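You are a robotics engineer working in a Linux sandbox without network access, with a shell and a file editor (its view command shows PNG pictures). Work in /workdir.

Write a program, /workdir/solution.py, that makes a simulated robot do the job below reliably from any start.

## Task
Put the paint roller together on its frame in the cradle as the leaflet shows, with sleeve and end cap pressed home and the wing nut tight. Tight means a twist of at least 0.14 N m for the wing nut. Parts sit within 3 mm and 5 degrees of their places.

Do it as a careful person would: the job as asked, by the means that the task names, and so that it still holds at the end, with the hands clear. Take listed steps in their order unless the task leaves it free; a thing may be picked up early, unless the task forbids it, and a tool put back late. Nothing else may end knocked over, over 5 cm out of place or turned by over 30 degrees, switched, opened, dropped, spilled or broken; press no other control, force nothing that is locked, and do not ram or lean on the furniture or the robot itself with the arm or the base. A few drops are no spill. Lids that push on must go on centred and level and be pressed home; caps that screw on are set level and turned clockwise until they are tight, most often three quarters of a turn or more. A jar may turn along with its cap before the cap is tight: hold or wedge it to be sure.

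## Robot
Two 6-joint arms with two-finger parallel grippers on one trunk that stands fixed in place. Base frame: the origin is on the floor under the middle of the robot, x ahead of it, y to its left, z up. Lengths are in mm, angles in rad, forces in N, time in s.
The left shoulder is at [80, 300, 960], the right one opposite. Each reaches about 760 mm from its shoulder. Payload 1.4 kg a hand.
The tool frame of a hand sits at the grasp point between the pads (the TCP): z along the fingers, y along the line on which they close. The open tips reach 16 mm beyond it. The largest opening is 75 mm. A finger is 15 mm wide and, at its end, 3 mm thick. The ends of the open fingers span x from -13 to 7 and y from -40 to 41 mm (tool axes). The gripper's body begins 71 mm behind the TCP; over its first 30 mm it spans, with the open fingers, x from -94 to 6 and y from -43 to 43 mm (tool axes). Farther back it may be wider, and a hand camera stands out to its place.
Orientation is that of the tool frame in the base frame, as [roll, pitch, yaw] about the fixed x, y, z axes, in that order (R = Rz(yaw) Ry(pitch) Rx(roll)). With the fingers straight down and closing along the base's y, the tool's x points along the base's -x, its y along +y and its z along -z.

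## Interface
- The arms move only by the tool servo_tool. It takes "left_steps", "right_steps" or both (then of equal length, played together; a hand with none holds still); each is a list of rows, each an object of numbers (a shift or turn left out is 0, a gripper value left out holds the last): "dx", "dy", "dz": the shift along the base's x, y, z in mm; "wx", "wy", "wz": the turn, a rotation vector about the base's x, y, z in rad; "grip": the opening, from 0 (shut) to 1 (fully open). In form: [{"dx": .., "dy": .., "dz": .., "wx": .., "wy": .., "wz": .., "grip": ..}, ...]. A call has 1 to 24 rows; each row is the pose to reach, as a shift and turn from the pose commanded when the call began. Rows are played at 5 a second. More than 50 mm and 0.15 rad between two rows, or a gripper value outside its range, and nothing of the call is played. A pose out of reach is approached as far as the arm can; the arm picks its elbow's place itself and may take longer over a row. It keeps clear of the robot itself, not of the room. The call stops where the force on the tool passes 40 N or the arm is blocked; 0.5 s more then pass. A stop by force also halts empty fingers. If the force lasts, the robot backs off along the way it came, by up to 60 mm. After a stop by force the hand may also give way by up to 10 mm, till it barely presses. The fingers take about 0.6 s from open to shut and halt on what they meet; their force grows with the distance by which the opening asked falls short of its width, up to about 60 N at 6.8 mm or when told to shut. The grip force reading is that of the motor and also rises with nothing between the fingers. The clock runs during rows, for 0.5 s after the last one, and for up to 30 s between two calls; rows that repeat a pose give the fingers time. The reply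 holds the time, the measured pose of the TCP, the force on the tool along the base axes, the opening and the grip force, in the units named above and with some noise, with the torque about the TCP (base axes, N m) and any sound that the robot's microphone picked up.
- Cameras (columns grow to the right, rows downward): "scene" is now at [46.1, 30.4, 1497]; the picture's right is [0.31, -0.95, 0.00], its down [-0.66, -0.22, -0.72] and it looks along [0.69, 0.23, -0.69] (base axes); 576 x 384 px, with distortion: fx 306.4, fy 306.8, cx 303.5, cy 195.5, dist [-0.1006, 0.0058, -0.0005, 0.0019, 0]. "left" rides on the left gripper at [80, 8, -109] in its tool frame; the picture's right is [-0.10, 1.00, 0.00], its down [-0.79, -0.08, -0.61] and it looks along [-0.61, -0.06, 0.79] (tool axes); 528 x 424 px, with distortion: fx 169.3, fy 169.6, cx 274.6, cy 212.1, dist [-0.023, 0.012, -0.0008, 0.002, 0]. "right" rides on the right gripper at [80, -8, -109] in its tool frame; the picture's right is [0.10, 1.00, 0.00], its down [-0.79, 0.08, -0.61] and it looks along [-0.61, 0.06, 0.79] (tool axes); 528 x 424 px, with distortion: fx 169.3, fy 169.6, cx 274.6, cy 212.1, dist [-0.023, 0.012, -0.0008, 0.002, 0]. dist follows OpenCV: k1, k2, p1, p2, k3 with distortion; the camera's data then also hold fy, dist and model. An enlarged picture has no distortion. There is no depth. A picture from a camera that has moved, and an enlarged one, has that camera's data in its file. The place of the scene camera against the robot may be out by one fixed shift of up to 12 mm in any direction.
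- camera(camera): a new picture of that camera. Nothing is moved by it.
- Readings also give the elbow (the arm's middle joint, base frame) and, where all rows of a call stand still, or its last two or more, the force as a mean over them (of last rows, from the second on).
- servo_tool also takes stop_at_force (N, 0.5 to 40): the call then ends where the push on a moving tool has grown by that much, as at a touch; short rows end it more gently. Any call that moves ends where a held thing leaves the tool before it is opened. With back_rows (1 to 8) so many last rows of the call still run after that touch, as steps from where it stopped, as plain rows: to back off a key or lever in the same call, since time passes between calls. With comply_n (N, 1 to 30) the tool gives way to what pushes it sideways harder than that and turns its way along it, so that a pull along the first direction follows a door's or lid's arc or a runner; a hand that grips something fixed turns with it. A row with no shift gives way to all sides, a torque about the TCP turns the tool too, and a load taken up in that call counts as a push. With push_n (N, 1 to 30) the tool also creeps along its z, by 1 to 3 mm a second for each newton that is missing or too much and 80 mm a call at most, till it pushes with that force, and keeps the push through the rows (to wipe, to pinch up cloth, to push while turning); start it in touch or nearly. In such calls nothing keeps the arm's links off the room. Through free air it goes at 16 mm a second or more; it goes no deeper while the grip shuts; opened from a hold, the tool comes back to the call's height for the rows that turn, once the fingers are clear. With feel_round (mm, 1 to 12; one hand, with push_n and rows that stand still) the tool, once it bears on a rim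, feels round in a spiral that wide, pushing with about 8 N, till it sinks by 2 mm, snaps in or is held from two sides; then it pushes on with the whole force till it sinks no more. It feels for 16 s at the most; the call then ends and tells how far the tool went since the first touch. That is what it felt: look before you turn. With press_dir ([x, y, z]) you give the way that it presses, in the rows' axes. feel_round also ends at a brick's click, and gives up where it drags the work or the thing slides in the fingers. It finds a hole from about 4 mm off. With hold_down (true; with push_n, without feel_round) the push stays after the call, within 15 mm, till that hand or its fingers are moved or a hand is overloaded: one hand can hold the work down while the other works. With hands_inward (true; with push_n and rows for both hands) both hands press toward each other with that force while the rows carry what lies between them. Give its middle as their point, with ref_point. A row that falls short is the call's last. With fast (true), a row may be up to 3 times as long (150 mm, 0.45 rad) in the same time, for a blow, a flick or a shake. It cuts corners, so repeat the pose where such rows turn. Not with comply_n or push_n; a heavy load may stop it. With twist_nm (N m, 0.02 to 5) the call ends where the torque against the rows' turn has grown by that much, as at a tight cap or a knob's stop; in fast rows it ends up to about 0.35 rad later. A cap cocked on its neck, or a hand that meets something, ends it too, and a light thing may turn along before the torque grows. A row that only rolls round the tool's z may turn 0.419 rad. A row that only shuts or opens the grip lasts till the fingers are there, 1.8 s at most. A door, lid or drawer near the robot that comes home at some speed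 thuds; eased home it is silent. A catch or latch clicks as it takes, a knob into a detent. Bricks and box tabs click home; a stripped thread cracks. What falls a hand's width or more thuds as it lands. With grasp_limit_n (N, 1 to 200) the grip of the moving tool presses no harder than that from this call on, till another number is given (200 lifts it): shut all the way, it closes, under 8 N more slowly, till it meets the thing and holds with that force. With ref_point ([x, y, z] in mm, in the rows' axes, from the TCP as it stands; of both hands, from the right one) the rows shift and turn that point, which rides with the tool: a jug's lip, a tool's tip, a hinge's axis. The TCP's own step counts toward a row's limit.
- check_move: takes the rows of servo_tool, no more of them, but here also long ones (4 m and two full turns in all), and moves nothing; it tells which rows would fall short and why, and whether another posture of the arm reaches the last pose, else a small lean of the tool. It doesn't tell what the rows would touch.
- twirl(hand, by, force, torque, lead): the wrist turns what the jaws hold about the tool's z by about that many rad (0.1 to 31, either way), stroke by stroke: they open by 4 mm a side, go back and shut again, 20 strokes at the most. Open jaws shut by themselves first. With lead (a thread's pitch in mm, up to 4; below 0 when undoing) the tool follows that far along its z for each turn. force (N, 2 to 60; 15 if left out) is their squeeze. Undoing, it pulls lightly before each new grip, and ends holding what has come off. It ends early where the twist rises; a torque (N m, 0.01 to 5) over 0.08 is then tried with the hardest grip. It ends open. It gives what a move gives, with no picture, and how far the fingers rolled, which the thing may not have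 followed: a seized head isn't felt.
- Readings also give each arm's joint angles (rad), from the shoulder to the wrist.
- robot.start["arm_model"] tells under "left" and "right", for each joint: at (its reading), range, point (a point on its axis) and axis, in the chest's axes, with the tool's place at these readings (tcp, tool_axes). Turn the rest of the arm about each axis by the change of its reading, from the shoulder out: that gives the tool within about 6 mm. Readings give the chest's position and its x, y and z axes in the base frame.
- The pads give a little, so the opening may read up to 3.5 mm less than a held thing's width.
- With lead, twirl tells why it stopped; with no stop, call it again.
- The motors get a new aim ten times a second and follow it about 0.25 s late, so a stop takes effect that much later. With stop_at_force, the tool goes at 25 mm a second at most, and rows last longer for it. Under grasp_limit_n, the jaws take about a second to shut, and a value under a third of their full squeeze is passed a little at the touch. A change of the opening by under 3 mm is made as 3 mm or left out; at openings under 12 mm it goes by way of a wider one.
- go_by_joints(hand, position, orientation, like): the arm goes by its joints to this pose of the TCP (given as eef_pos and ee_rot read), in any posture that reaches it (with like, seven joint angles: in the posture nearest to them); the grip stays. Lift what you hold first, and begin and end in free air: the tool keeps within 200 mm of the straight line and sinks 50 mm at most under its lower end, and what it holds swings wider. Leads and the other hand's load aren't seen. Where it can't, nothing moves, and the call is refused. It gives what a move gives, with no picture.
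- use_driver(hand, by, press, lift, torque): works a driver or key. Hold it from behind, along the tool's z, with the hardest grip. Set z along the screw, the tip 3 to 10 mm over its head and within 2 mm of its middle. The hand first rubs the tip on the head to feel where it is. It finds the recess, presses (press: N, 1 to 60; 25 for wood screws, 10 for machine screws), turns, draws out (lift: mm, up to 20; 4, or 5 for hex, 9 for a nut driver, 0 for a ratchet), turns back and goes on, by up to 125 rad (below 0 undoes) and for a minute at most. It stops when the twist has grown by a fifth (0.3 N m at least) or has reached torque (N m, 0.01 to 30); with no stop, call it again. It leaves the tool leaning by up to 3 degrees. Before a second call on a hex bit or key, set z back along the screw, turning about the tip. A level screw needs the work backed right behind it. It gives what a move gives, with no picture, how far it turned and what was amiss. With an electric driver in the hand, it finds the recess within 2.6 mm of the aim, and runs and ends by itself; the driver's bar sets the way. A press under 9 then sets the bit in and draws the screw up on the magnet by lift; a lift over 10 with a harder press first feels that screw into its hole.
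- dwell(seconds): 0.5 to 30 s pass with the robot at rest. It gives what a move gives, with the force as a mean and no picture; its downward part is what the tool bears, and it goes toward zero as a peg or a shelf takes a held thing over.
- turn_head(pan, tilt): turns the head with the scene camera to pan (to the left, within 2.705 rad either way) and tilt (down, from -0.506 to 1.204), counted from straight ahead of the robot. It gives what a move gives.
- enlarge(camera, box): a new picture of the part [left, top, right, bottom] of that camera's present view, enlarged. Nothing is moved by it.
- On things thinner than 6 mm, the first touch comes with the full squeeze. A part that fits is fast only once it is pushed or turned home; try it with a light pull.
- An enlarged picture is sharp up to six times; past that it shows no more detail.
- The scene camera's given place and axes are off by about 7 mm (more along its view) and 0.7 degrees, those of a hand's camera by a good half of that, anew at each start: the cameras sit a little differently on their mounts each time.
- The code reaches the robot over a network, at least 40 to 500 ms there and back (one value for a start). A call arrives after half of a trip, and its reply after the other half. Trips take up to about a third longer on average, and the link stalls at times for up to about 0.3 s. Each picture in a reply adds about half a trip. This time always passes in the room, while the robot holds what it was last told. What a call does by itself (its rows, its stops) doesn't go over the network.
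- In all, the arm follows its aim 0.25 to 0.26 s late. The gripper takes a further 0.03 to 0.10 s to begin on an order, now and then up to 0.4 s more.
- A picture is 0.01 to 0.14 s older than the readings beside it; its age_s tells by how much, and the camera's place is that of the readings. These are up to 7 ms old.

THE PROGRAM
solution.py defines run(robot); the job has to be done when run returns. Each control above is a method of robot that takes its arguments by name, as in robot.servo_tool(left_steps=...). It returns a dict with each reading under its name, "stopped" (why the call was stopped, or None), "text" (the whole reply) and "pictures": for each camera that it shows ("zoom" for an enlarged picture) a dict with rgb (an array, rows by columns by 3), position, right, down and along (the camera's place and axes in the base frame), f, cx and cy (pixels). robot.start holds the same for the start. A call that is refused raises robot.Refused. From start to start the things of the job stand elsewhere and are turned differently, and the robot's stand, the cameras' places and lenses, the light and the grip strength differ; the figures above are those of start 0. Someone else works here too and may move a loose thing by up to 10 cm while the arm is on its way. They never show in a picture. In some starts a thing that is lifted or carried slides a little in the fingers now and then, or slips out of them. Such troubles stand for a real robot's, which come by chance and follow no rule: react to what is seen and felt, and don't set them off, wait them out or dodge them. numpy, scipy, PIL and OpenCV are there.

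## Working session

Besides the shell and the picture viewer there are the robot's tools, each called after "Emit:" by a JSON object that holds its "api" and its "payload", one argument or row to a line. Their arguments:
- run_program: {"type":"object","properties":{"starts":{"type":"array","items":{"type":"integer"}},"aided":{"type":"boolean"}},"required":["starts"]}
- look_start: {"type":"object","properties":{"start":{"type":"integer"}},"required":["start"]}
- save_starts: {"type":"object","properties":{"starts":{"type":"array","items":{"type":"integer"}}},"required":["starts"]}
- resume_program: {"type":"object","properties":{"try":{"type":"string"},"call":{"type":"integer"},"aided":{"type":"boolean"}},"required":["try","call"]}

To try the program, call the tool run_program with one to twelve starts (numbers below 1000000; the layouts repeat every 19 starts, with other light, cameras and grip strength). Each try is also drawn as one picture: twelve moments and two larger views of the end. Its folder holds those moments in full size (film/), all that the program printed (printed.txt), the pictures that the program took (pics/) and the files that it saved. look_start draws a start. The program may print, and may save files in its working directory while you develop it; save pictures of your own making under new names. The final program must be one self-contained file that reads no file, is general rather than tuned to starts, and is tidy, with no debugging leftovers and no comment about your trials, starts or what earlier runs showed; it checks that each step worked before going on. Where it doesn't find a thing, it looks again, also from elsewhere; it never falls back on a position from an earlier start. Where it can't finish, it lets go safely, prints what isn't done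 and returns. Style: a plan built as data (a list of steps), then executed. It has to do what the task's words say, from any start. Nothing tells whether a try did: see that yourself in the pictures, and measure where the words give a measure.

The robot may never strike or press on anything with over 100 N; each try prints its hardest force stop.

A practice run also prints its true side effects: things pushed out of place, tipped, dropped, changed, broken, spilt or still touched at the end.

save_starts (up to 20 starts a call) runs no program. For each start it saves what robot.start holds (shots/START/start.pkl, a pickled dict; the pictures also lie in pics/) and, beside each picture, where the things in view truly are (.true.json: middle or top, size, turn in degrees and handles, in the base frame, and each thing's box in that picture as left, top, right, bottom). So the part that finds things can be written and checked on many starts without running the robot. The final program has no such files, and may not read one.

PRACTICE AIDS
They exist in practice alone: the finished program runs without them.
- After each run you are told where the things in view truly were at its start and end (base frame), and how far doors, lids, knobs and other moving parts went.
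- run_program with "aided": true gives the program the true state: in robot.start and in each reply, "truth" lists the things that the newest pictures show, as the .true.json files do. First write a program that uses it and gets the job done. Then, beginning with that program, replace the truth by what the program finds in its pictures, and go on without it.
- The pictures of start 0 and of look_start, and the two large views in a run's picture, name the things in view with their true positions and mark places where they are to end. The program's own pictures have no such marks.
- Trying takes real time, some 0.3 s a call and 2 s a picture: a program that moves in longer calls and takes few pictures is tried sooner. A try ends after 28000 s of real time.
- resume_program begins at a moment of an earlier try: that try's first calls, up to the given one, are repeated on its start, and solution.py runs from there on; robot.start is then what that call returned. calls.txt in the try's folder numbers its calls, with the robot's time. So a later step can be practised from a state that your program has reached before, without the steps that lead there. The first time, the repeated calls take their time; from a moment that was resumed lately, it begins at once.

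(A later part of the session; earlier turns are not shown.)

```bash
cd /workdir; cat src/p1* src/p2* src/p3*
```

```text
"""Assembles the paint roller on its frame: hub, spacer tube, sleeve, end cap, bush and wing nut.

The arms are soft and their readings are off, so all work goes by sight.  The outlines of known
shapes are fitted in the pictures, and one Kalman filter keeps the poses of the things together
with the errors of the arms and cameras.  Lengths are in mm, angles in rad, poses 4 x 4 matrices.
"""
import contextlib
import functools
import itertools
from dataclasses import dataclass

import cv2
import numpy as np
from scipy.sparse.csgraph import dijkstra
from scipy.spatial import ConvexHull
from scipy.spatial.transform import Rotation

X, Y, Z = np.eye(3)
DEG = np.pi / 180
HANDS = ("left", "right")


# ------------------------------------------------------------------------------------- geometry

def norm(v):
    return float(np.sqrt(np.sum(np.square(v))))


def unit(v):
    return v / np.maximum(np.linalg.norm(v, axis=-1, keepdims=True), 1e-12)


def rot(v):
    return cv2.Rodrigues(np.asarray(v, float))[0]


def rotvec(R):
    return Rotation.from_matrix(R).as_rotvec()


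def angle(a, b):
    return float(np.arctan2(norm(np.cross(a, b)), np.dot(a, b)))


def wrap(a, period=2 * np.pi):
    return (a + period / 2) % period - period / 2


def swing(a, b):
    """The smallest rotation that takes direction a to direction b."""
    return rot(unit(np.cross(a, b)) * angle(a, b))


def pose(p=(0, 0, 0), R=np.eye(3)):
    T = np.eye(4)
    T[:3, :3], T[:3, 3] = R, p
    return T


def turn(v):
    return pose(R=rot(v))


def nudge(d):
    """The pose of a shift d[:3] and a rotation vector d[3:]."""
    return pose(d[:3], rot(d[3:]))


def offset(A, B):
    """The nudge that takes pose A to pose B, in the axes of A."""
    D = inv(A) @ B
    return np.r_[D[:3, 3], rotvec(D[:3, :3])]


def inv(T):
    return pose(-T[:3, :3].T @ T[:3, 3], T[:3, :3].T)


def adjoint(T):
    """The matrix that turns a nudge in the axes of pose T into a twist in the outer axes."""
    R = T[:3, :3]
    return np.block([[R, np.cross(T[:3, 3], R.T).T], [0 * R, R]])


def root(cov):
    """A matrix that turns unit noise into noise of this covariance."""
    values, vectors = np.linalg.eigh(cov)
    return vectors * np.sqrt(np.maximum(values, 0))


def apply(T, points):
    return np.asarray(points, float) @ T[:3, :3].T + T[:3, 3]


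def lean(heading, tilt, roll=0.0):
    """The tool's axes with the fingers tilted from straight down toward a heading."""
    return rot(Z * heading) @ rot(Y * (np.pi - tilt)) @ rot(Z * roll)


def yaw_of(T):
    """How far a pose is turned about the upright, going by its y axis."""
    return float(np.arctan2(-T[0, 1], T[1, 1]))


def lathe(*profile, sides=48):
    """The corners of a body of revolution about z with a profile of (radius, height)."""
    a = np.arange(sides) * 2 * np.pi / sides
    return np.array([(r * np.cos(t), r * np.sin(t), z) for r, z in profile for t in a])


def box(xs, ys, zs):
    return np.array(list(itertools.product(xs, ys, zs)), float)


class Solid:
    """A union of convex pieces, each given by its corners, with points along their edges.

    Bores are (radius, height, facing) of a round mouth in a face that looks up (1) or down (-1).
    With creases, sharp edges count as outline even where both their faces are in view.
    """

    def __init__(self, *pieces, bores=(), creases=False, spacing=0.8):
        self.pieces, self.corners = pieces, np.vstack(pieces)
        self.centre = (self.corners.min(0) + self.corners.max(0)) / 2
        self.planes, rows = [], []
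        for corners in pieces:
            hull = ConvexHull(corners)
            self.planes.append(np.unique(hull.equations.round(5), axis=0))
            for i, j in itertools.product(range(len(hull.simplices)), range(3)):
                k = hull.neighbors[i, j]
                n1, n2 = hull.equations[i, :3], hull.equations[k, :3]
                if k > i and n1 @ n2 < 0.9999:
                    a, b = corners[np.delete(hull.simplices[i], j)]
                    count = max(1, round(norm(b - a) / spacing))
                    points = a + np.outer((np.arange(count) + 0.5) / count, b - a)
                    rows.append(np.c_[points, np.tile(np.r_[unit(b - a), n1, n2], (count, 1))])
        rows = np.vstack(rows)
        touching = sum((rows[:, :3] @ p[:, :3].T + p[:, 3]).max(1) < 0.02 for p in self.planes)
        rows = [rows[touching < 2]]
        for radius, height, facing in bores:
            points = lathe((radius, height), sides=40)
            rows.append(np.c_[points, unit(np.cross(Z, points)), np.tile(np.r_[Z, Z] * facing, (40, 1))])
        self.points, self.along, self.side1, self.side2 = np.split(np.vstack(rows), 4, axis=1)
        bend = (self.side1 * self.side2).sum(1)
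        self.marked = (bend > 0.99999) | (creases & (bend < 0.3))

    def outline(self, eye):
        """Points of the pieces' outlines as seen from eye, with their directions and outward normals."""
        view = unit(eye - self.points)
        a, b = (view * self.side1).sum(1), (view * self.side2).sum(1)
        keep = (a * b < 0) | (self.marked & (np.minimum(a, b) > 0.2))
        return self.points[keep], self.along[keep], unit((self.side1 + self.side2)[keep])

    def fences(self):
        """A few planes round each piece."""
        facings = np.vstack([lathe((1, 0), sides=16), Z, -Z])
        return [planes if len(planes) < 18 else np.c_[facings, -(corners @ facings.T).max(0)]
                for planes, corners in zip(self.planes, self.pieces)]

    def gap(self, points):
        """How far each point is outside the solid, at least."""
        return np.min([(points @ fence[:, :3].T + fence[:, 3]).max(-1) for fence in self.fences], axis=0)

    @functools.lru_cache(maxsize=64)
    def dots(self, spacing):
        """Points spread over the surface."""
        found = []
        for corners in self.pieces:
            for triangle in corners[ConvexHull(corners).simplices]:
                n = int(np.linalg.norm(triangle - np.roll(triangle, 1, 0), axis=1).max() / spacing) + 1
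                found += [np.array([i, j, n - i - j]) @ triangle / n for i in range(n + 1) for j in range(n + 1 - i)]
        found = np.vstack([self.corners, found])
        return found[np.unique((found / spacing).round(), axis=0, return_index=True)[1]]

    def hides(self, eye, points, margin=0.0):
        """Whether the solid, grown by margin, lies between the eye and each point."""
        hidden = np.zeros(len(points), bool)
        for planes in self.planes:
            start = planes[:, :3] @ eye + planes[:, 3] - margin
            slope = (points - eye) @ planes[:, :3].T
            t = -start / np.where(np.abs(slope) < 1e-9, 1e-9, slope)
            enter = np.where(slope < 0, t, 0).max(1, initial=0)
            hidden |= enter < np.where(slope < 0, 1, t).min(1, initial=1)
        return hidden


# --------------------------------------------------------------------------------------- shapes

TABLE = 740.0                       # height of the table's top
COLLAR, AXLE_TOP = 52.6, 194.0      # heights over the table
SLEEVE, CAP, NUT = "sleeve", "end cap", "wing nut"
FLIP, LIE = turn(Y * np.pi), turn(Y * np.pi / 2)


@dataclass(frozen=True)
class Hold:
    """A place for the fingers on a part.  Only plain ones, across its axis, serve for mounting it."""

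    station: float              # height on the part's axis
    depth: float                # how far that lies behind the fingertips
    width: float                # between the fingers
    side: float = 0             # how far off the axis: on the wall, with one finger in the bore
    roll: float = 0             # how far the fingers' line is turned toward the axis

    @property
    def plain(self):
        return not self.side and not self.roll

    @property
    def point(self):
        """The middle between the pads.  A finger that slants into a bore is centred in it."""
        return np.array([7 if self.side else 0, self.side, self.station])

    @property
    def tilts(self):
        """The angles that the fingers may make with the part's axis."""
        return (np.arange(40, 61, 4) if self.side else np.arange(-148, 149, 4)) * DEG

    @property
    def opening(self):
        return min(self.width + 22, 75)

    @property
    def entry(self):
        """The way along the part's axis by which the fingers come in."""
        return 24 if self.side else 0


@dataclass
class Part:
    """A part's solid has its origin in the middle of its lower face, and z up as assembled."""

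    solid: Solid
    colours: str                # how it may look: "yellow", "dark" or "light"
    seat: float                 # height over the table at which its lower face belongs
    holds: list                 # the best first
    squeeze: float = 25         # N
    likeness: float = 0.6       # the least merit of a fit by which it is recognised
    reversible: bool = False    # it looks the same either way up
    mouth: float = AXLE_TOP     # height at which it begins to be guided
    snug: float = 0             # how far above its seat it stays till it is pressed or screwed home
    slump: float = 0            # how far its top may sink from level when it lies on its side
    winged: bool = False        # not round

    def __post_init__(self):
        self.height = self.solid.corners[:, 2].max()
        self.radius = self.solid.corners[:, 1].max()
        self.width = self.holds[0].width

    def rests(self):
        """The ways it can rest on the table, upright and lying first: the pose of each, and the period of its yaw."""
        rests = [(np.eye(4), np.pi if self.winged else 0), (LIE, np.pi if self.reversible else 2 * np.pi)]
        if not self.reversible:
            rests += [(FLIP, rests[0][1]), (LIE @ turn(Y * self.slump), 2 * np.pi)]
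        if self.winged:
            rests += [(LIE @ turn(Z * roll), 2 * np.pi) for roll in (-0.37, 0.37)]
        middle = pose(-Z * self.height / 2)
        return [(pose(-Z * apply(T @ middle, self.solid.corners)[:, 2].min()) @ T @ middle, period)
                for T, period in rests]


def wing(side):
    outline = [(7, 0.9), (13.1, 2.25), (19.7, 11.55), (19.1, 18.6), (17.4, 20.1), (13, 20.9), (10.6, 19.1), (7, 10)]
    return np.array([(x, side * r, z) for r, z in outline for x in (-1.6, 1.6)])


PARTS = {
    "hub": Part(Solid(lathe((24.6, 0), (25, 0.4), (25, 9.6), (24.6, 10)), lathe((18.8, 9), (18.8, 21), (17.3, 24)),
                      bores=[(4.6, 24, 1)]),
                "dark", COLLAR, [Hold(19.5, 5, 37.6), Hold(3, 5, 50)], slump=28 * DEG),
    "spacer tube": Part(Solid(lathe((10.7, 0), (11, 0.3), (11, 71.2), (10.7, 71.5))),
                        "light", COLLAR + 24, [Hold(52, 8, 22), Hold(40, 8, 22), Hold(70, 5, 22)],
                        likeness=0.55, reversible=True),
    SLEEVE: Part(Solid(lathe((24.7, 0), (26.3, 1.5), (28.2, 5), (28.2, 95), (26.3, 98.5), (24.7, 100)),
                       bores=[(20.4, 0, -1), (20.4, 100, 1)]),
                 "light", COLLAR + 10, [Hold(station, 13, 56) for station in (60, 74, 46, 32)]
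                 + [Hold(92, 6, 14, side) for side in (-21, 21)],
                 squeeze=15, likeness=0.5, reversible=True, mouth=COLLAR + 24, snug=12),
    CAP: Part(Solid(lathe((17.25, 0), (18.75, 3), (18.75, 15)), lathe((22.7, 14), (23, 14.3), (23, 24.6), (21.6, 26)),
                    bores=[(4.6, 26, 1)]),
              "yellow", COLLAR + 96, [Hold(24, 5, 46), Hold(4, 5, 37.5)], snug=14, slump=-21 * DEG),
    "bush": Part(Solid(lathe((10.5, 0), (11, 0.5), (11, 8.5), (10.5, 9)), spacing=0.5),
                 "yellow", COLLAR + 122, [Hold(10, 5, 22), Hold(4.5, 5, 22)], reversible=True),
    NUT: Part(Solid(lathe((8.9, 0), (8.9, 10.6)), wing(1), wing(-1), bores=[(5.3, 0, -1), (5.3, 10.6, 1)],
                    creases=True, spacing=0.5),
              "light or dark", COLLAR + 132.7, [Hold(station, 5, 40) for station in (14.5, 11.5, 8.5)]
              + [Hold(8, 4, 14, roll=roll) for roll in (-np.pi / 2, np.pi / 2)],
              likeness=0.48, snug=7.5, slump=35 * DEG, winged=True),
}

SHANK = pose(Z * 113.3, rot(X * np.pi / 2))
HANDLE = apply(SHANK, lathe((8, 91), (13, 110), (13, 205), (8, 217), sides=24))
BEND = apply(SHANK, lathe((4, 60), (4, 92), sides=16))
SOLIDS = {name: part.solid for name, part in PARTS.items()} | {
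    "cradle": Solid(box((-39.7, 39.7), (-201, 40.5), (0, 16)), box((-22, 22), (-144.5, 20), (15, 49)),
                    box((-25.5, 25.5), (-174.6, -144.5), (15, 121)), HANDLE, BEND,
                    lathe((4, 45), (4, 105), sides=16) - Y * 57.4, creases=True, spacing=1.5),
    "axle": Solid(lathe((11, 49), (11, COLLAR)), lathe((4, 50), (4, 185), sides=32),
                  lathe((3.75, 184), (3.75, 192.5), (3, AXLE_TOP), sides=32)),
    "leaflet": Solid(apply(turn(Y * 30 * DEG), box((0, 3), (-210, 210), (0, 306))), spacing=3),
}


@functools.cache
def assembly(*names):
    """The axle with some parts on their seats, as one solid."""
    seated = [piece + Z * PARTS[name].seat for name in names for piece in SOLIDS[name].pieces]
    return Solid(*SOLIDS["axle"].pieces, *seated)


@functools.lru_cache(maxsize=64)
def gripper(width):
    """The fingers at an opening, in tool axes."""
    tip = [(x, y, 16) for x in (6.3, -5) for y in (0, 2.8)]
    kink = [(6.3, 0, -11.1), (6.3, 7.6, -11.1), (-15.8, 0, 4), (-15.8, 4.3, 4)]
    heel = [(6.3, 2.9, -50), (6.3, 23.7, -50), (-64.4, 2.9, -50), (-64.4, 19.9, -50)]
    carriage = box((-80, 6.3), (-5, 25), (-75, -50.5))
    return Solid(*[(np.array(piece) + Y * width / 2) * [1, side, 1]
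                   for piece in (tip + kink, kink + heel, carriage) for side in (1, -1)])


BLIND = Solid(box((-94, 8), (-66, 66), (-105, -46)), spacing=50)    # the fingers' slide, at any opening
PALM = Solid(box((-94, 7), (-43, 43), (-101, -68)), lathe((31, -222), (31, -100), sides=12) - X * 44,
             box((-15, 80), (-12, 12), (-126, -108)), box((72, 101), (-22, 22), (-132, -102)), spacing=50)
WRIST = Solid(box((-50, 32), (-36, 36), (-32, 40)),
              apply(pose(Z * 71) @ LIE, lathe((34, -99), (34, -34), sides=12)), spacing=50)
FOREARM = Solid(box((-90, 40), (-45, 45), (-40, 60)),
                np.vstack([box((-90, -25), (-32, 32), [30]), box((-40, 32), (-32, 32), [240])]), spacing=50)
UPPER_ARM = Solid(box((-45, 45), (-45, 45), (60, 305)), spacing=50)
LIMBS = {1: UPPER_ARM, 2: FOREARM, 3: WRIST, 6: PALM}               # by the link that each rides on


# --------------------------------------------------------------------------------------- vision

class Picture:
    """A picture with its lens.  Camera axes: x to the right, y down, z along the view."""

    BLURS = (5, 2.5, 1.2)

    def __init__(self, camera, data):
        self.camera, self.rgb = camera, data["rgb"]
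        self.size = np.array(self.rgb.shape[1::-1])
        self.reported = pose(data["position"], rot(rotvec(np.c_[data["right"], data["down"], data["along"]])))
        self.f = np.array([data["f"], data.get("fy", data["f"])])
        self.c = np.array([data["cx"], data["cy"]])
        self.dist = np.array(data.get("dist", np.zeros(5)), float)
        self.smooth = cv2.GaussianBlur(self.rgb.astype(np.float32), (0, 0), 0.8)
        self.faint = 1.5 + 1.5 * np.median(np.linalg.norm(np.diff(self.smooth[::4], axis=1), axis=2))

    def project(self, points):
        depth = np.maximum(points[..., 2], 0.3 * np.linalg.norm(points, axis=-1))
        x, y = points[..., 0] / depth, points[..., 1] / depth
        k1, k2, p1, p2, _ = self.dist
        r2 = np.minimum(x * x + y * y, 4.5)
        gain = 1 + k1 * r2 + k2 * r2 * r2
        u = x * gain + 2 * p1 * x * y + p2 * (r2 + 2 * x * x)
        v = y * gain + 2 * p2 * x * y + p1 * (r2 + 2 * y * y)
        return np.stack([u, v], -1) * self.f + self.c

    def contains(self, pixels, margin=0):
        return np.all((pixels >= margin) & (pixels <= self.size - 1 - margin), axis=-1)

    def colours(self, pixels):
        pixels = pixels.astype(np.float32)
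        return cv2.remap(self.smooth, pixels[..., 0], pixels[..., 1], cv2.INTER_LINEAR,
                         borderMode=cv2.BORDER_REPLICATE)

    def strength(self, contrast):
        """How surely a change of colour per pixel is an edge, from 0 to 1."""
        return contrast ** 2 / (contrast ** 2 + self.faint ** 2)

    def edge_maps(self):
        """For each blur and each of eight directions of the normal, how near an edge each pixel is."""
        down, right = np.gradient(self.smooth, axis=(0, 1))
        maps = {blur: [] for blur in self.BLURS}
        for a in np.arange(8) * np.pi / 8:
            c, s = float(np.cos(a)), float(np.sin(a))
            across, along = [np.linalg.norm(right * u + down * v, axis=2) for u, v in ((c, s), (-s, c))]
            sides = [cv2.warpAffine(across, np.c_[np.eye(2), [k * c, k * s]], tuple(self.size)) for k in (-1, 1)]
            edges = self.strength(np.maximum(across - 2 * along, 0)) * (across >= np.maximum(*sides))
            clutter = cv2.blur(edges, (41, 41))
            for blur in self.BLURS:
                near = 2.5 * blur * cv2.GaussianBlur(edges, (0, 0), blur)
                maps[blur].append(np.minimum(near, 1) - 0.6 * np.minimum(2.5 * blur * clutter, 1))
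        return {blur: np.array(layers) for blur, layers in maps.items()}


class Outline:
    """The outline that a solid at pose T (camera axes) shows in a picture, past other solids."""

    def __init__(self, picture, solid, T, others, most=250):
        self.picture, self.T = picture, T
        points, along, out = solid.outline(inv(T)[:3, 3])
        pixels = picture.project(apply(T, points))
        keep = np.flatnonzero(picture.contains(pixels, 4) & (apply(T, points)[:, 2] > 20))
        keep = keep[np.unique((pixels[keep] // 3) @ [1, 4096], return_index=True)[1]]
        keep = np.random.default_rng(0).permutation(keep)[:2 * most]
        keep = keep[~solid.hides(inv(T)[:3, 3], points[keep] + 0.1 * out[keep])]
        for other, place, margin in others:
            back = inv(place)
            keep = keep[~other.hides(back[:3, 3], apply(back @ T, points[keep]), margin)]
        keep = keep[:most]
        self.points, self.pixels = points[keep], pixels[keep]
        self.normals = unit(self.flow(along[keep]))[:, ::-1] * [1, -1]
        self.normals[(self.normals * self.flow(out[keep])).sum(1) < 0] *= -1

    def __len__(self):
        return len(self.points)

    def flow(self, shift):
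        """How the pixels move as the points move by a multiple of shift."""
        return (self.picture.project(apply(self.T, self.points + 1e-4 * shift)) - self.pixels) * 1e4

    def flows(self):
        """How the pixels move for each of the six nudges of the solid."""
        return np.stack([self.flow(a) for a in np.eye(3)] + [self.flow(np.cross(a, self.points)) for a in np.eye(3)], 2)

    def profiles(self, steps):
        """The colours across the outline, at these steps along the normals."""
        lines = self.pixels[:, None] + steps[:, None] * self.normals[:, None]
        tangent = (self.normals[:, ::-1] * [1, -1])[:, None]
        return sum(self.picture.colours(lines + k * tangent) for k in (-1.2, 0, 1.2)) / 3

    def edges(self, reach):
        """For each point, the distance to the likeliest edge within reach and that edge's strength."""
        steps = np.arange(-np.ceil(reach) - 2, np.ceil(reach) + 2.1, 0.5)
        colours = self.profiles(steps)
        contrast = np.linalg.norm(colours[:, 2:] - colours[:, :-2], axis=2)
        a, b, c = contrast[:, :-2], contrast[:, 1:-1], contrast[:, 2:]
        steps = steps[2:-2]
        merit = np.where((b >= a) & (b > c), b / (b + 15), 0) * np.exp(-(steps / reach) ** 2)
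        best = (np.arange(len(self)), merit.argmax(1))
        a, b, c = a[best], b[best], c[best]
        fine = np.clip(0.5 * (a - c) / np.minimum(a - 2 * b + c, -1e-6), -0.5, 0.5)
        return steps[best[1]] + 0.5 * fine, self.picture.strength(b) * (merit[best] > 0)

    def search(self, cov, wanted=3):
        """Nudges of this covariance that lay the outline on edges: the best few, each with a score."""
        rng, spread = np.random.default_rng(0), root(cov)
        flows = self.flows() @ spread
        motion = np.einsum("nij,nik->jk", flows, flows) / len(self)
        cells = np.sqrt(np.linalg.det(np.eye(6) + motion / self.picture.BLURS[0] ** 2))
        draws = 1.2 * rng.standard_normal((int(np.clip(150 * cells, 600, 30000)), 6))
        layer = np.round(np.arctan2(self.normals[:, 1], self.normals[:, 0]) / (np.pi / 8)).astype(int) % 8
        for blur in self.picture.BLURS + self.picture.BLURS[-1:]:
            pixels = (draws @ flows.reshape(-1, 6).T).reshape(len(draws), -1, 2) + self.pixels
            u, v = np.clip(pixels + 0.5, 0, self.picture.size - 1).astype(int).T
            scores = self.picture.edge_maps[blur][layer[:, None], v, u].mean(0) - 0.004 * (draws ** 2).sum(1)
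            order = np.argsort(-scores)[:min(300, len(draws) // 15)]
            best, scores = draws[order], scores[order]
            jitter = root(np.linalg.inv(np.eye(6) + motion / (0.5 * blur) ** 2))
            draws = np.vstack([best, np.repeat(best, 14, 0) + rng.standard_normal((14 * len(best), 6)) @ jitter.T])
        found = []
        while len(best) and len(found) < wanted:
            found.append((scores[0], spread @ best[0]))
            apart = np.einsum("ij,jk,ik->i", best - best[0], motion, best - best[0]) > 3 ** 2
            best, scores = best[apart], scores[apart]
        return found


class Fit:
    """A solid's pose refined on a picture's edges, from a first nudge off the expected pose T.

    Its support is the share of the outline that lies on edges.  What the picture tells about a
    nudge of the outline is the matrix `information` with the vector `pull`.
    """

    def __init__(self, picture, solid, T, cov, others, first):
        self.nudge, self.support, self.merit = first, 0.0, -np.inf
        for reach in (5, 4, 3, 2.5, 2, 2):
            self.outline = outline = Outline(picture, solid, T @ nudge(self.nudge), others)
            if len(outline) < 15:
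                return
            middle = outline.points.mean(0)
            blur = np.hypot(0.3, 0.06 * picture.f[0] / norm(apply(outline.T, middle)))
            gaps, strength = outline.edges(reach)
            weights = strength / (1 + (gaps / (blur * reach / 1.5)) ** 2) ** 2 / blur ** 2 * min(1, 50 / len(outline))
            # Two more unknowns take up errors of the solid's size and of where an edge seems to lie.
            size = (outline.flow(outline.points - middle) * outline.normals).sum(1)
            J = np.c_[np.einsum("ni,nij->nj", outline.normals, outline.flows()), 0.002 * size, np.full(len(gaps), 0.3)]
            H, g = J.T @ (J * weights[:, None]) + np.diag([0] * 6 + [1, 1]), J.T @ (weights * gaps)
            share = H[:6, 6:] @ np.linalg.inv(H[6:, 6:])
            self.information = H[:6, :6] - share @ H[6:, :6]
            self.pull = g[:6] - share @ g[6:]
            gain = cov @ np.linalg.inv(np.eye(6) + self.information @ cov)
            self.nudge = gain @ (self.pull + self.information @ self.nudge)
        self.support = float(np.mean(strength * np.exp(-(gaps / (3 * blur)) ** 2)))
        self.surprise = self.nudge @ np.linalg.solve(cov + 1e-10 * np.eye(6), self.nudge)
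        self.merit = self.support - 0.004 * self.surprise

    def colour(self):
        """The colour just inside the outline: yellow, or else dark or light against what is round it."""
        inside, outside = np.median(self.outline.profiles(np.array([-3.0, 6.0])), axis=0)
        if inside[0] > 1.8 * inside[2]:
            return "yellow"
        return "dark" if inside.sum() < 0.7 * outside.sum() else "light"
```

```bash
cd /workdir; cat src/p4* src/p5*
```

```text
# ----------------------------------------------------------------------------------------- arms

class Trouble(Exception):
    """A step didn't go as it should."""


class Stopped(Trouble):
    """An arm met resistance and didn't follow its aim."""


def hinge(axis, angles, shift=(0, 0, 0)):
    """The poses of a shift followed by turns about the x, y or z axis (0, 1 or 2)."""
    T = np.tile(pose(shift), np.shape(angles) + (1, 1))
    i, j = (axis + 1) % 3, (axis + 2) % 3
    T[..., i, i] = T[..., j, j] = np.cos(angles)
    T[..., j, i], T[..., i, j] = np.sin(angles), -np.sin(angles)
    return T


class Arm:
    """An arm's kinematics and its moves, which allow for the friction of the soft joints.

    The joint angles q are the shoulder's yaw, three pitches from upright, and the wrist's yaw and roll.
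    """

    USED = [0, 1, 3, 4, 5, 6]
    AXES = [2, 1, 1, 1, 0, 2]
    FRICTION = np.array([6, 14.5, 14.5, 16, 13, 10.5]) * 1e-3    # the lead of the aim at which a joint slips
    DROOP = np.array([0, 2.5, 2.5, 2, 0, 0]) * 1e-3              # less of it going down, and more going up
    STIFFNESS = np.array([80, 80, 80, 10, 10, 10]) * 1e3         # N mm per rad of lead
    SHUNNED = np.array([0, 0, 0.15, 0, 0, 0])                    # a nearly straight elbow can't be jogged well
    KICK, GAIN = 1.5, np.array([1.5, 0.9, 1.3, 1.8, 1.8, 1.8])   # a jog's multiples of the friction and of its step
    OPENING = 75.0

    def __init__(self, robot, hand, both):
        self.robot, self.hand, self.both = robot, hand, both
        model = robot.start["arm_model"][hand]
        chest = pose(robot.start["chest position"], np.array(robot.start["chest axes"]).T)
        points = apply(chest, model["point"])[self.USED]
        axes = unit(np.array(model["axis"])[self.USED] @ chest[:3, :3].T)
        tool = chest @ pose(model["tcp"], rot(rotvec(np.array(model["tool_axes"]).T)))
        wrist = points[5] + axes[5] * ((points[4] - points[5]) @ axes[5])
        self.base = np.r_[points[0, :2], points[1, 2]]
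        self.lengths = np.linalg.norm(np.diff([self.base, *points[1:4], wrist], axis=0), axis=1)
        self.tail = -apply(inv(tool), wrist)
        q = self.solve(tool)
        self.sign = np.sign([link[:3, i] @ axis for link, i, axis in zip(self.links(q), self.AXES, axes)])
        self.zero = q - self.sign * np.array(model["at"])[self.USED]
        self.low, self.high = np.sort(self.zero + self.sign * np.array(model["range"])[self.USED].T, axis=0)
        self.low[2] = max(self.low[2], 0.2)
        self.kicks = np.full((2, 6), self.KICK)
        self.q, self.travel, self.heard = q, np.zeros(6), ""
        self.read(robot.start)
        self.lose_aim()

    def links(self, q):
        """The poses of the six links and of the tool."""
        shifts = [self.base, X * self.lengths[0], *np.outer(self.lengths[1:], Z), 0 * Z]
        frames = [np.eye(4)]
        for i, (axis, shift) in enumerate(zip(self.AXES, shifts)):
            frames.append(frames[-1] @ hinge(axis, q[..., i], shift))
        return frames[1:] + [frames[-1] @ pose(self.tail)]

    def tool(self, q):
        return self.links(q)[-1]

    def solve(self, T):
        """The joint angles for tool poses; NaN where they are beyond the arm's length."""
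        offside, upper, fore, short = self.lengths
        wrist = T[..., :3, 3] - T[..., :3, :3] @ self.tail - self.base
        yaw = np.arctan2(wrist[..., 1], wrist[..., 0])
        M = hinge(2, -yaw) @ T
        pitch = np.arctan2(M[..., 0, 2], M[..., 2, 2]) % (2 * np.pi)
        out = np.hypot(wrist[..., 0], wrist[..., 1]) - offside - short * np.sin(pitch)
        up = wrist[..., 2] - short * np.cos(pitch)
        bend = (out ** 2 + up ** 2 - upper ** 2 - fore ** 2) / (2 * upper * fore)
        elbow = np.arccos(np.where(np.abs(bend) < 1, bend, np.nan))
        shoulder = np.arctan2(out, up) - np.arctan2(fore * np.sin(elbow), upper + fore * np.cos(elbow))
        return np.stack([yaw, shoulder, elbow, pitch - shoulder - elbow,
                         -np.arcsin(np.clip(M[..., 1, 2], -1, 1)), np.arctan2(M[..., 1, 0], M[..., 1, 1])], -1)

    def leeway(self, q):
        """How far the joints are from their nearest limit; negative out of reach."""
        return np.nan_to_num(np.minimum(q - self.low - self.SHUNNED, self.high - q).min(-1), nan=-1)

    def allows(self, q):
        """Whether the joints can take these angles, or very nearly."""
        return np.all((q > self.low - 0.03) & (q < self.high + 0.03), axis=-1)

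    def jacobian(self, q, point):
        """The shift of a point of the tool and the tool's turn for each joint, in base axes."""
        *links, tool = self.links(q)
        axes = np.array([link[:3, i] for link, i in zip(links, self.AXES)])
        levers = apply(tool, point) - np.array([link[:3, 3] for link in links])
        return np.vstack([np.cross(axes, levers).T, axes.T])

    def miss(self, q, goal, point):
        """The shift of a point of the tool, and the tool's turn, that lead from joint angles q to a pose."""
        T = self.tool(q)
        return np.r_[apply(goal, point) - apply(T, point), rotvec(goal[:3, :3] @ T[:3, :3].T)]

    def arrive(self, tool, q, spread):
        """Takes note of the joint angles that best agree with a pose of the tool and with angles of some spread."""
        noise = np.array([0.1] * 3 + [0.0004] * 3)
        J = self.jacobian(q, 0 * Z) / noise[:, None]
        q = q + np.linalg.solve(J.T @ J + np.eye(6) / spread ** 2, J.T @ (self.miss(q, tool, 0 * Z) / noise))
        self.q, self.travel = q, self.travel + np.maximum(np.abs(q - self.q) - 0.0005, 0)

    def read(self, reply):
        axes = Rotation.from_euler("xyz", reply[self.hand + "_ee_rot"]).as_matrix()
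        self.readings = np.array(reply[self.hand + "_joint angles"])
        self.arrive(pose(reply[self.hand + "_eef_pos"], axes), self.zero + self.sign * self.readings[self.USED], 0.0005)
        self.width, self.squeeze = reply[self.hand + "_width"], reply[self.hand + "_finger_force"]
        self.twist = reply[self.hand + "_ft_torque"][2]
        self.heard += str(reply.get("heard") or "")

    def lose_aim(self):
        """Takes note that the pose last commanded isn't known exactly.  A stop of either arm does that to both."""
        self.aim, self.astray = self.q, True

    def synchronise(self):
        """Commands the present pose outright, so that the aim is known."""
        T = self.tool(self.q)
        with contextlib.suppress(self.robot.Refused):
            reply = self.robot.go_by_joints(hand=self.hand, position=T[:3, 3].tolist(), like=self.readings.tolist(),
                                            orientation=Rotation.from_matrix(T[:3, :3]).as_euler("xyz").tolist())
            self.aim, self.astray = self.q, False
            self.read(reply)

    def apart(self, a, b):
        """How far apart the tool's poses at two sets of joint angles are, in units of the longest row."""
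        A, B = self.tool(a), self.tool(b)
        turned = np.arccos(np.clip(((A[..., :3, :3] * B[..., :3, :3]).sum((-1, -2)) - 1) / 2, -1, 1))
        return np.maximum(np.linalg.norm(A[..., :3, 3] - B[..., :3, 3], axis=-1) / 50, turned / 0.15)

    def friction(self, q):
        """The joints' friction in a posture.  The shoulder's grows with its load."""
        return self.FRICTION * (1 + np.eye(6)[1] * np.sin(q[1]))

    def play(self, aims, width=None, **options):
        """Sends aims for the joints as rows, with the fingers' opening."""
        if self.astray:
            self.synchronise()
        aims = np.vstack([self.aim, np.clip(aims, self.low + 0.02, self.high - 0.02)])
        strides = self.apart(aims[:-1], aims[1:]) / (3 if options.get("fast") else 1)
        aims = np.vstack([np.linspace(a, b, 2 + int(1.1 * n))[1:] for a, b, n in zip(aims, aims[1:], strides)])
        grip = {} if width is None else {"grip": float(np.clip(width / self.OPENING, 0, 1))}
        for first in range(0, len(aims), 24):
            start, rows = self.tool(self.aim), []
            for self.aim in aims[first:first + 24]:
                T = self.tool(self.aim)
                step = np.r_[T[:3, 3] - start[:3, 3], rotvec(T[:3, :3] @ start[:3, :3].T)]
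                rows.append(dict(zip(("dx", "dy", "dz", "wx", "wy", "wz"), step.tolist()), **grip))
            reply = self.robot.servo_tool(**{self.hand + "_steps": rows}, **options)
            self.read(reply)
            amiss = [line for line in reply["text"].splitlines() if "out of reach" in line or "leant on" in line]
            if reply["stopped"] or amiss:
                for arm in self.both.values():
                    arm.read(reply)
                    arm.lose_aim()
                raise Stopped(reply["stopped"] or amiss[0])

    def follow(self, path, pace=0.7, width=None, rest=1):
        """Moves along a path of joint angles, the aims leading by the friction.  Pace 1 is the fastest."""
        if not self.allows(np.array(path)).all():
            raise Trouble(f"a place is out of the {self.hand} arm's reach")
        path = np.vstack([self.q, path])
        path = np.vstack([path[:1]] + [np.linspace(a, b, 5)[1:] for a, b in zip(path, path[1:])])
        along = np.r_[0, np.cumsum(self.apart(path[:-1], path[1:]) + 1e-9)]
        rows = int(np.ceil(1.25 * along[-1] / pace)) + 1
        speeds = np.minimum(np.minimum(np.arange(rows) + 1, rows - np.arange(rows) - 0.5), 2.5)
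        marks = np.r_[0, np.cumsum(speeds)] / speeds.sum() * along[-1]
        aims = np.stack([np.interp(marks, along, joint) for joint in path.T], 1)
        steps, lead = np.diff(aims, axis=0), np.zeros(6)
        for aim, step in zip(aims[1:], steps):
            lead = np.clip(lead + 3 * step / self.friction(aim), -0.9, 0.9)
            aim += lead * self.friction(aim) - np.abs(lead) * self.DROOP
        self.kicks += (self.KICK - self.kicks) * min(along[-1] / 6, 1) / 2
        self.play(np.vstack([aims[1:], aims[[-1] * rest]]), width)

    def fingers(self, width, rows=2, **options):
        self.play([self.q] * rows, width, **options)

    def grip(self, squeeze):
        """Shuts the fingers till they hold with a force, or move no more."""
        for _ in range(5):
            before = self.width
            self.fingers(0, rows=6, grasp_limit_n=squeeze)
            if self.squeeze > 0.7 * squeeze or before - self.width < 1:
                break

    def push(self, force, point):
        """A short, firm push with a point of the tool, each joint led by its share of the force."""
        start = self.q
        lead = force @ self.jacobian(start, point)[:3] / self.STIFFNESS
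        lead += np.clip(10 * lead / self.friction(start), -0.7, 0.7) * self.friction(start)
        with contextlib.suppress(Stopped):
            self.play(start + np.outer([0.5, 1, 1, 1, 0.5, 0], lead), fast=True)

    def jog(self, step):
        """Moves the stuck joints by a few mrad with a short kick, and learns how hard a kick each needs."""
        start, friction, way = self.q, self.friction(self.q), np.sign(step)
        used = (step > 0).astype(int), range(6)
        kick = way * self.kicks[used] * friction - np.abs(way) * self.DROOP + self.GAIN * step
        self.play(start + [kick, step / 2, step / 2])
        moved = self.q - start
        short, stuck = way * (step - moved) / friction, (step != 0) & (np.abs(moved) < 0.0004)
        self.kicks[used] = np.clip(self.kicks[used] + np.clip(0.7 * short, -0.15, 0.2) + 0.1 * stuck, 0.8, 2.6)
        if np.where(way, -way * moved, np.abs(moved)).max() > 0.01:
            self.lose_aim()

    def settle(self, goal, point, tolerance, tries):
        """Jogs a point of the tool and its turn toward a pose, within six tolerances.  Tells whether it had to."""
        coarseness = np.array([2, 1.5, 1.5, 1.25, 0.5, 0.75]) * 1e-3
        for tried in range(tries):
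            miss, J = self.miss(self.q, goal, point) / tolerance, self.jacobian(self.q, point) / tolerance[:, None]
            weights, options = np.linalg.norm(J, axis=0), []
            for used in map(np.array, itertools.product((0, 1), repeat=6)):
                step = np.linalg.solve((J * used).T @ (J * used) + np.diag(0.25 * weights) ** 2, (J * used).T @ miss)
                step /= max(1, norm((J @ step * tolerance)[:3]) / 6, np.abs(step).max() / 0.04)
                scatter = weights * used * (coarseness + 0.25 * np.abs(step))
                options.append((norm(miss) ** 2 - norm(np.r_[miss - J @ step, scatter]) ** 2, tuple(step)))
            gain, step = max(options)
            if gain < (0.5 if tried else 1):
                return tried > 0
            self.jog(np.array(step))
        return True


# ---------------------------------------------------------------------------------------- world

class World:
    """What is known of the things, cameras and arms: poses in a tree, with one covariance of all errors.

    An arm stands a little off its place.  Its joints have lasting offsets, sag under their load,
    and have a play that changes whenever they move.  `tops` holds, for a part whose ends look alike
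    but aren't, which way its top end points; `tried` holds the grasps used in the present step.
    """

    NAMES = [hand + what for hand in HANDS for what in (" base", " offset", " sag", " play", "", " camera")]
    NAMES += ["scene camera", *SOLIDS, "stack"]
    OFFSET = np.array([25, 25, 30, 50, 35, 40]) * 1e-3
    SAG = np.array([0, 5, 7, 15, 15, 0]) * 1e-3
    PLAY = np.array([3.5, 1, 1, 1.5, 2, 2.5]) * 1e-3
    WANDER = 0.002

    def __init__(self, robot):
        self.robot, self.arms = robot, {}
        self.arms.update({hand: Arm(robot, hand, self.arms) for hand in HANDS})
        self.blocks = {name: slice(6 * i, 6 * i + 6) for i, name in enumerate(self.NAMES)}
        self.cov = np.zeros((6 * len(self.NAMES),) * 2)
        self.values, self.parents, self.mounts, self.grasps, self.tops, self.table = {}, {}, {}, {}, {}, None
        self.tried, self.doubts = [], []
        self.lenses = {camera: Picture(camera, data) for camera, data in robot.start["pictures"].items()}
        for hand, arm in self.arms.items():
            self.mounts[hand] = inv(arm.tool(arm.q)) @ self.lenses[hand].reported
            self.put(hand + " base", None, np.eye(4), [15] * 3 + [0.015] * 3, arm.base)
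            self.put(hand, hand + " base", np.eye(4), [1.5] * 3 + [0.005] * 3)
            self.put(hand + " camera", hand, self.mounts[hand], [4] * 3 + [0.007] * 3)
            for what, spread in ((" offset", self.OFFSET), (" sag", self.SAG), (" play", self.PLAY)):
                self.values[hand + what] = np.zeros(6)
                self.loosen(hand + what, spread)
            # For all that, the fingertips are read to within some millimetres.
            J = self.between(None, hand)[1][:3]
            self.cov -= self.cov @ J.T @ np.linalg.solve(J @ self.cov @ J.T + 10 ** 2 * np.eye(3), J @ self.cov)

    def loosen(self, name, spread, axes=np.eye(4)):
        """Adds uncertainty, with the six spreads given along axes in the thing's own frame."""
        noise = adjoint(axes) * spread
        self.cov[self.blocks[name], self.blocks[name]] += noise @ noise.T

    def forget(self, name):
        for child in self.children(name):
            self.forget(child)
        self.cov[self.blocks[name]] = self.cov[:, self.blocks[name]] = 0
        self.values.pop(name, None)
        self.parents.pop(name, None)

    def put(self, name, parent, T, spread, about=(0, 0, 0)):
        """Sets a thing at pose T in its parent's frame, with spreads along the parent's axes about a point."""
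        self.forget(name)
        self.values[name], self.parents[name] = T, parent
        self.loosen(name, spread, pose(about, T[:3, :3].T))

    @contextlib.contextmanager
    def supposing(self):
        """Undoes whatever is put meanwhile."""
        before = self.cov.copy(), dict(self.values), dict(self.parents)
        try:
            yield
        finally:
            self.cov, self.values, self.parents = before

    def children(self, parent):
        return [name for name in PARTS if name in self.parents and self.parents[name] == parent]

    def error(self, hand, q):
        """The true joint angles less those read, and the levers on which the joints sag."""
        levers = self.arms[hand].jacobian(q, -100 * Z)[2] / 150
        return self.values[hand + " offset"] + self.values[hand + " play"] + self.values[hand + " sag"] * levers, levers

    def chain(self, name):
        """A thing's pose in the base frame, and its twist there for each of the errors."""
        if name is None:
            return np.eye(4), np.zeros((6, len(self.cov)))
        T, J = self.chain(self.parents[name])
        if name in HANDS:
            arm = self.arms[name]
            error, levers = self.error(name, arm.q)
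            tool = arm.tool(arm.q + error)
            screws = adjoint(T) @ arm.jacobian(arm.q + error, inv(tool)[:3, 3])
            J[:, self.blocks[name + " offset"]] = J[:, self.blocks[name + " play"]] = screws
            J[:, self.blocks[name + " sag"]] = screws * levers
            T = T @ tool
        T = T @ self.values[name]
        J[:, self.blocks[name]] = adjoint(T)
        return T, J

    def joints(self, hand, T):
        """The joint readings at which the tool is truly at poses T (near one another, for the sag)."""
        q = self.arms[hand].solve(inv(self.values[hand + " base"]) @ T @ inv(self.values[hand]))
        rows = np.vstack([self.arms[hand].q, q.reshape(-1, 6)])
        return q - self.error(hand, rows[np.isfinite(rows).all(1)][-1])[0]

    def heard(self, sound):
        """Whether a sound was picked up since the last hush."""
        return any(sound in arm.heard for arm in self.arms.values())

    def hush(self):
        for arm in self.arms.values():
            arm.heard = ""

    def place(self, name):
        return self.chain(name)[0]

    def between(self, viewer, name):
        """A thing's pose in another's frame, and its nudge for each of the errors."""
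        (A, JA), (B, JB) = self.chain(viewer), self.chain(name)
        return inv(A) @ B, adjoint(inv(B)) @ (JB - JA)

    def age(self):
        """Lets the joints' errors change with how far the joints have moved."""
        for hand, arm in self.arms.items():
            keep, block = np.exp(-arm.travel / 0.005), self.blocks[hand + " play"]
            self.values[hand + " play"] *= keep
            self.cov[block] *= keep[:, None]
            self.cov[:, block] *= keep
            self.loosen(hand + " play", self.PLAY * np.sqrt(1 - keep ** 2))
            self.loosen(hand + " offset", self.WANDER * np.sqrt(np.full(6, arm.travel.max())))
            arm.travel = np.zeros(6)

    def learn(self, viewer, name, seen, information, pull):
        """The filter's update, iterated, for a thing seen at a pose in the viewer's frame."""
        before, change = dict(self.values), np.zeros(len(self.cov))
        for _ in range(3):
            T, J = self.between(viewer, name)
            gain = self.cov @ J.T @ np.linalg.inv(np.eye(6) + information @ J @ self.cov @ J.T)
            change = gain @ (pull + information @ (J @ change - offset(seen, T)))
            for key, value in before.items():
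                step = change[self.blocks[key]]
                self.values[key] = value @ nudge(step) if value.ndim == 2 else value + step
        self.cov -= gain @ information @ J @ self.cov
        self.cov = (self.cov + self.cov.T) / 2

    def turn_head(self, pan, tilt):
        self.robot.turn_head(pan=pan, tilt=tilt)
        picture = self.shoot("scene")
        self.put("scene camera", None, picture.reported, [10] * 3 + [0.012] * 3)
        return picture

    def shoot(self, camera, points=None, margin=12):
        """A new picture: the camera's whole view, or enlarged round some points."""
        if points is None:
            data = self.robot.camera(camera=camera)["pictures"][camera]
        else:
            lens = self.lenses[camera]
            pixels = lens.project(apply(inv(self.place(camera + " camera")), points))
            low, high = pixels.min(0) - margin, pixels.max(0) + margin
            half = np.clip(np.max((high - low) / lens.size), 1 / 6, 0.8) * lens.size / 2
            middle = np.clip((low + high) / 2, half, lens.size - half)
            corners = np.r_[middle - half, middle + half].round().astype(int).tolist()
            data = self.robot.enlarge(camera=camera, box=corners)["pictures"]["zoom"]
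        picture = Picture(camera, data)
        if camera in HANDS:
            arm = self.arms[camera]
            arm.arrive(picture.reported @ inv(self.mounts[camera]), arm.q, 0.001)
        self.age()
        return picture

    def seated(self):
        """The round parts that are at their places on the axle."""
        return [name for name in self.children("axle")
                if abs(self.values[name][2, 3] - PARTS[name].seat) < 2 and not PARTS[name].winged]

    def solid(self, name):
        if name == "stack":
            return assembly(*self.seated())
        return gripper(round(self.arms[name].width, 1)) if name in HANDS else SOLIDS[name]

    def limbs(self, hand, q):
        """The solids of an arm with their true poses at joint readings q, the fingers last."""
        arm = self.arms[hand]
        links = [self.values[hand + " base"] @ link for link in arm.links(q + self.error(hand, arm.q)[0])]
        links[-1] = links[-1] @ self.values[hand]
        return [(solid, links[i]) for i, solid in LIMBS.items()] + [(self.solid(hand), links[-1])]

    def screens(self, camera, name=None):
        """The solids that may hide a thing from a camera, each with its pose there and a margin."""
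        own = ["axle", *self.seated()] if name == "stack" else [name]
        found = [(solid, self.place(thing), 0.7) for thing, solid in SOLIDS.items()
                 if thing in self.values and thing not in own]
        for hand, arm in self.arms.items():
            *limbs, (fingers, T) = self.limbs(hand, arm.q)
            found += [(BLIND, T, 0)] + [(*limb, 0) for limb in limbs if hand != camera]
            found += [(fingers, T, 0.5 if hand == camera else 2)] * (hand != name)
        back = inv(self.place(camera + " camera"))
        return [(solid, back @ T, margin) for solid, T, margin in found]

    def match(self, picture, name, guesses):
        """The best fit of a thing in a picture, from among guesses of its place as put() takes them."""
        others, trials = self.screens(picture.camera, name), []
        for guess in guesses:
            if guess:
                self.put(name, *guess)
            T, J = self.between(picture.camera + " camera", name)
            cov, outline = J @ self.cov @ J.T, Outline(picture, self.solid(name), T, others, most=100)
            if len(outline) >= 15:
                trials += [(score, first, guess, T, cov) for score, first in outline.search(cov)]
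        best = None
        for _, first, guess, T, cov in sorted(trials, key=lambda trial: -trial[0])[:3 + len(guesses) // 8]:
            fit = Fit(picture, self.solid(name), T, cov, others, first)
            fit.name, fit.guess = name, guess
            best = fit if best is None or fit.merit > best.merit else best
        return best

    def accept(self, fit):
        if fit.guess:
            self.put(fit.name, *fit.guess)
        self.learn(fit.outline.picture.camera + " camera", fit.name, fit.outline.T, fit.information, fit.pull)

    def see(self, picture, name, guesses=(None,), least=0.45):
        """Fits a thing in a picture and learns from it.  Tells whether it is there; None if it can't be in view."""
        with self.supposing():
            fit = self.match(picture, name, guesses)
        if fit is None or fit.merit == -np.inf:
            return None
        if fit.merit >= least:
            self.accept(fit)
        return bool(fit.merit >= least)

    def look(self, camera, name, **options):
        """Takes an enlarged picture of a thing and fits it there."""
        return self.see(self.shoot(camera, apply(self.place(name), self.solid(name).corners)), name, **options)
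```

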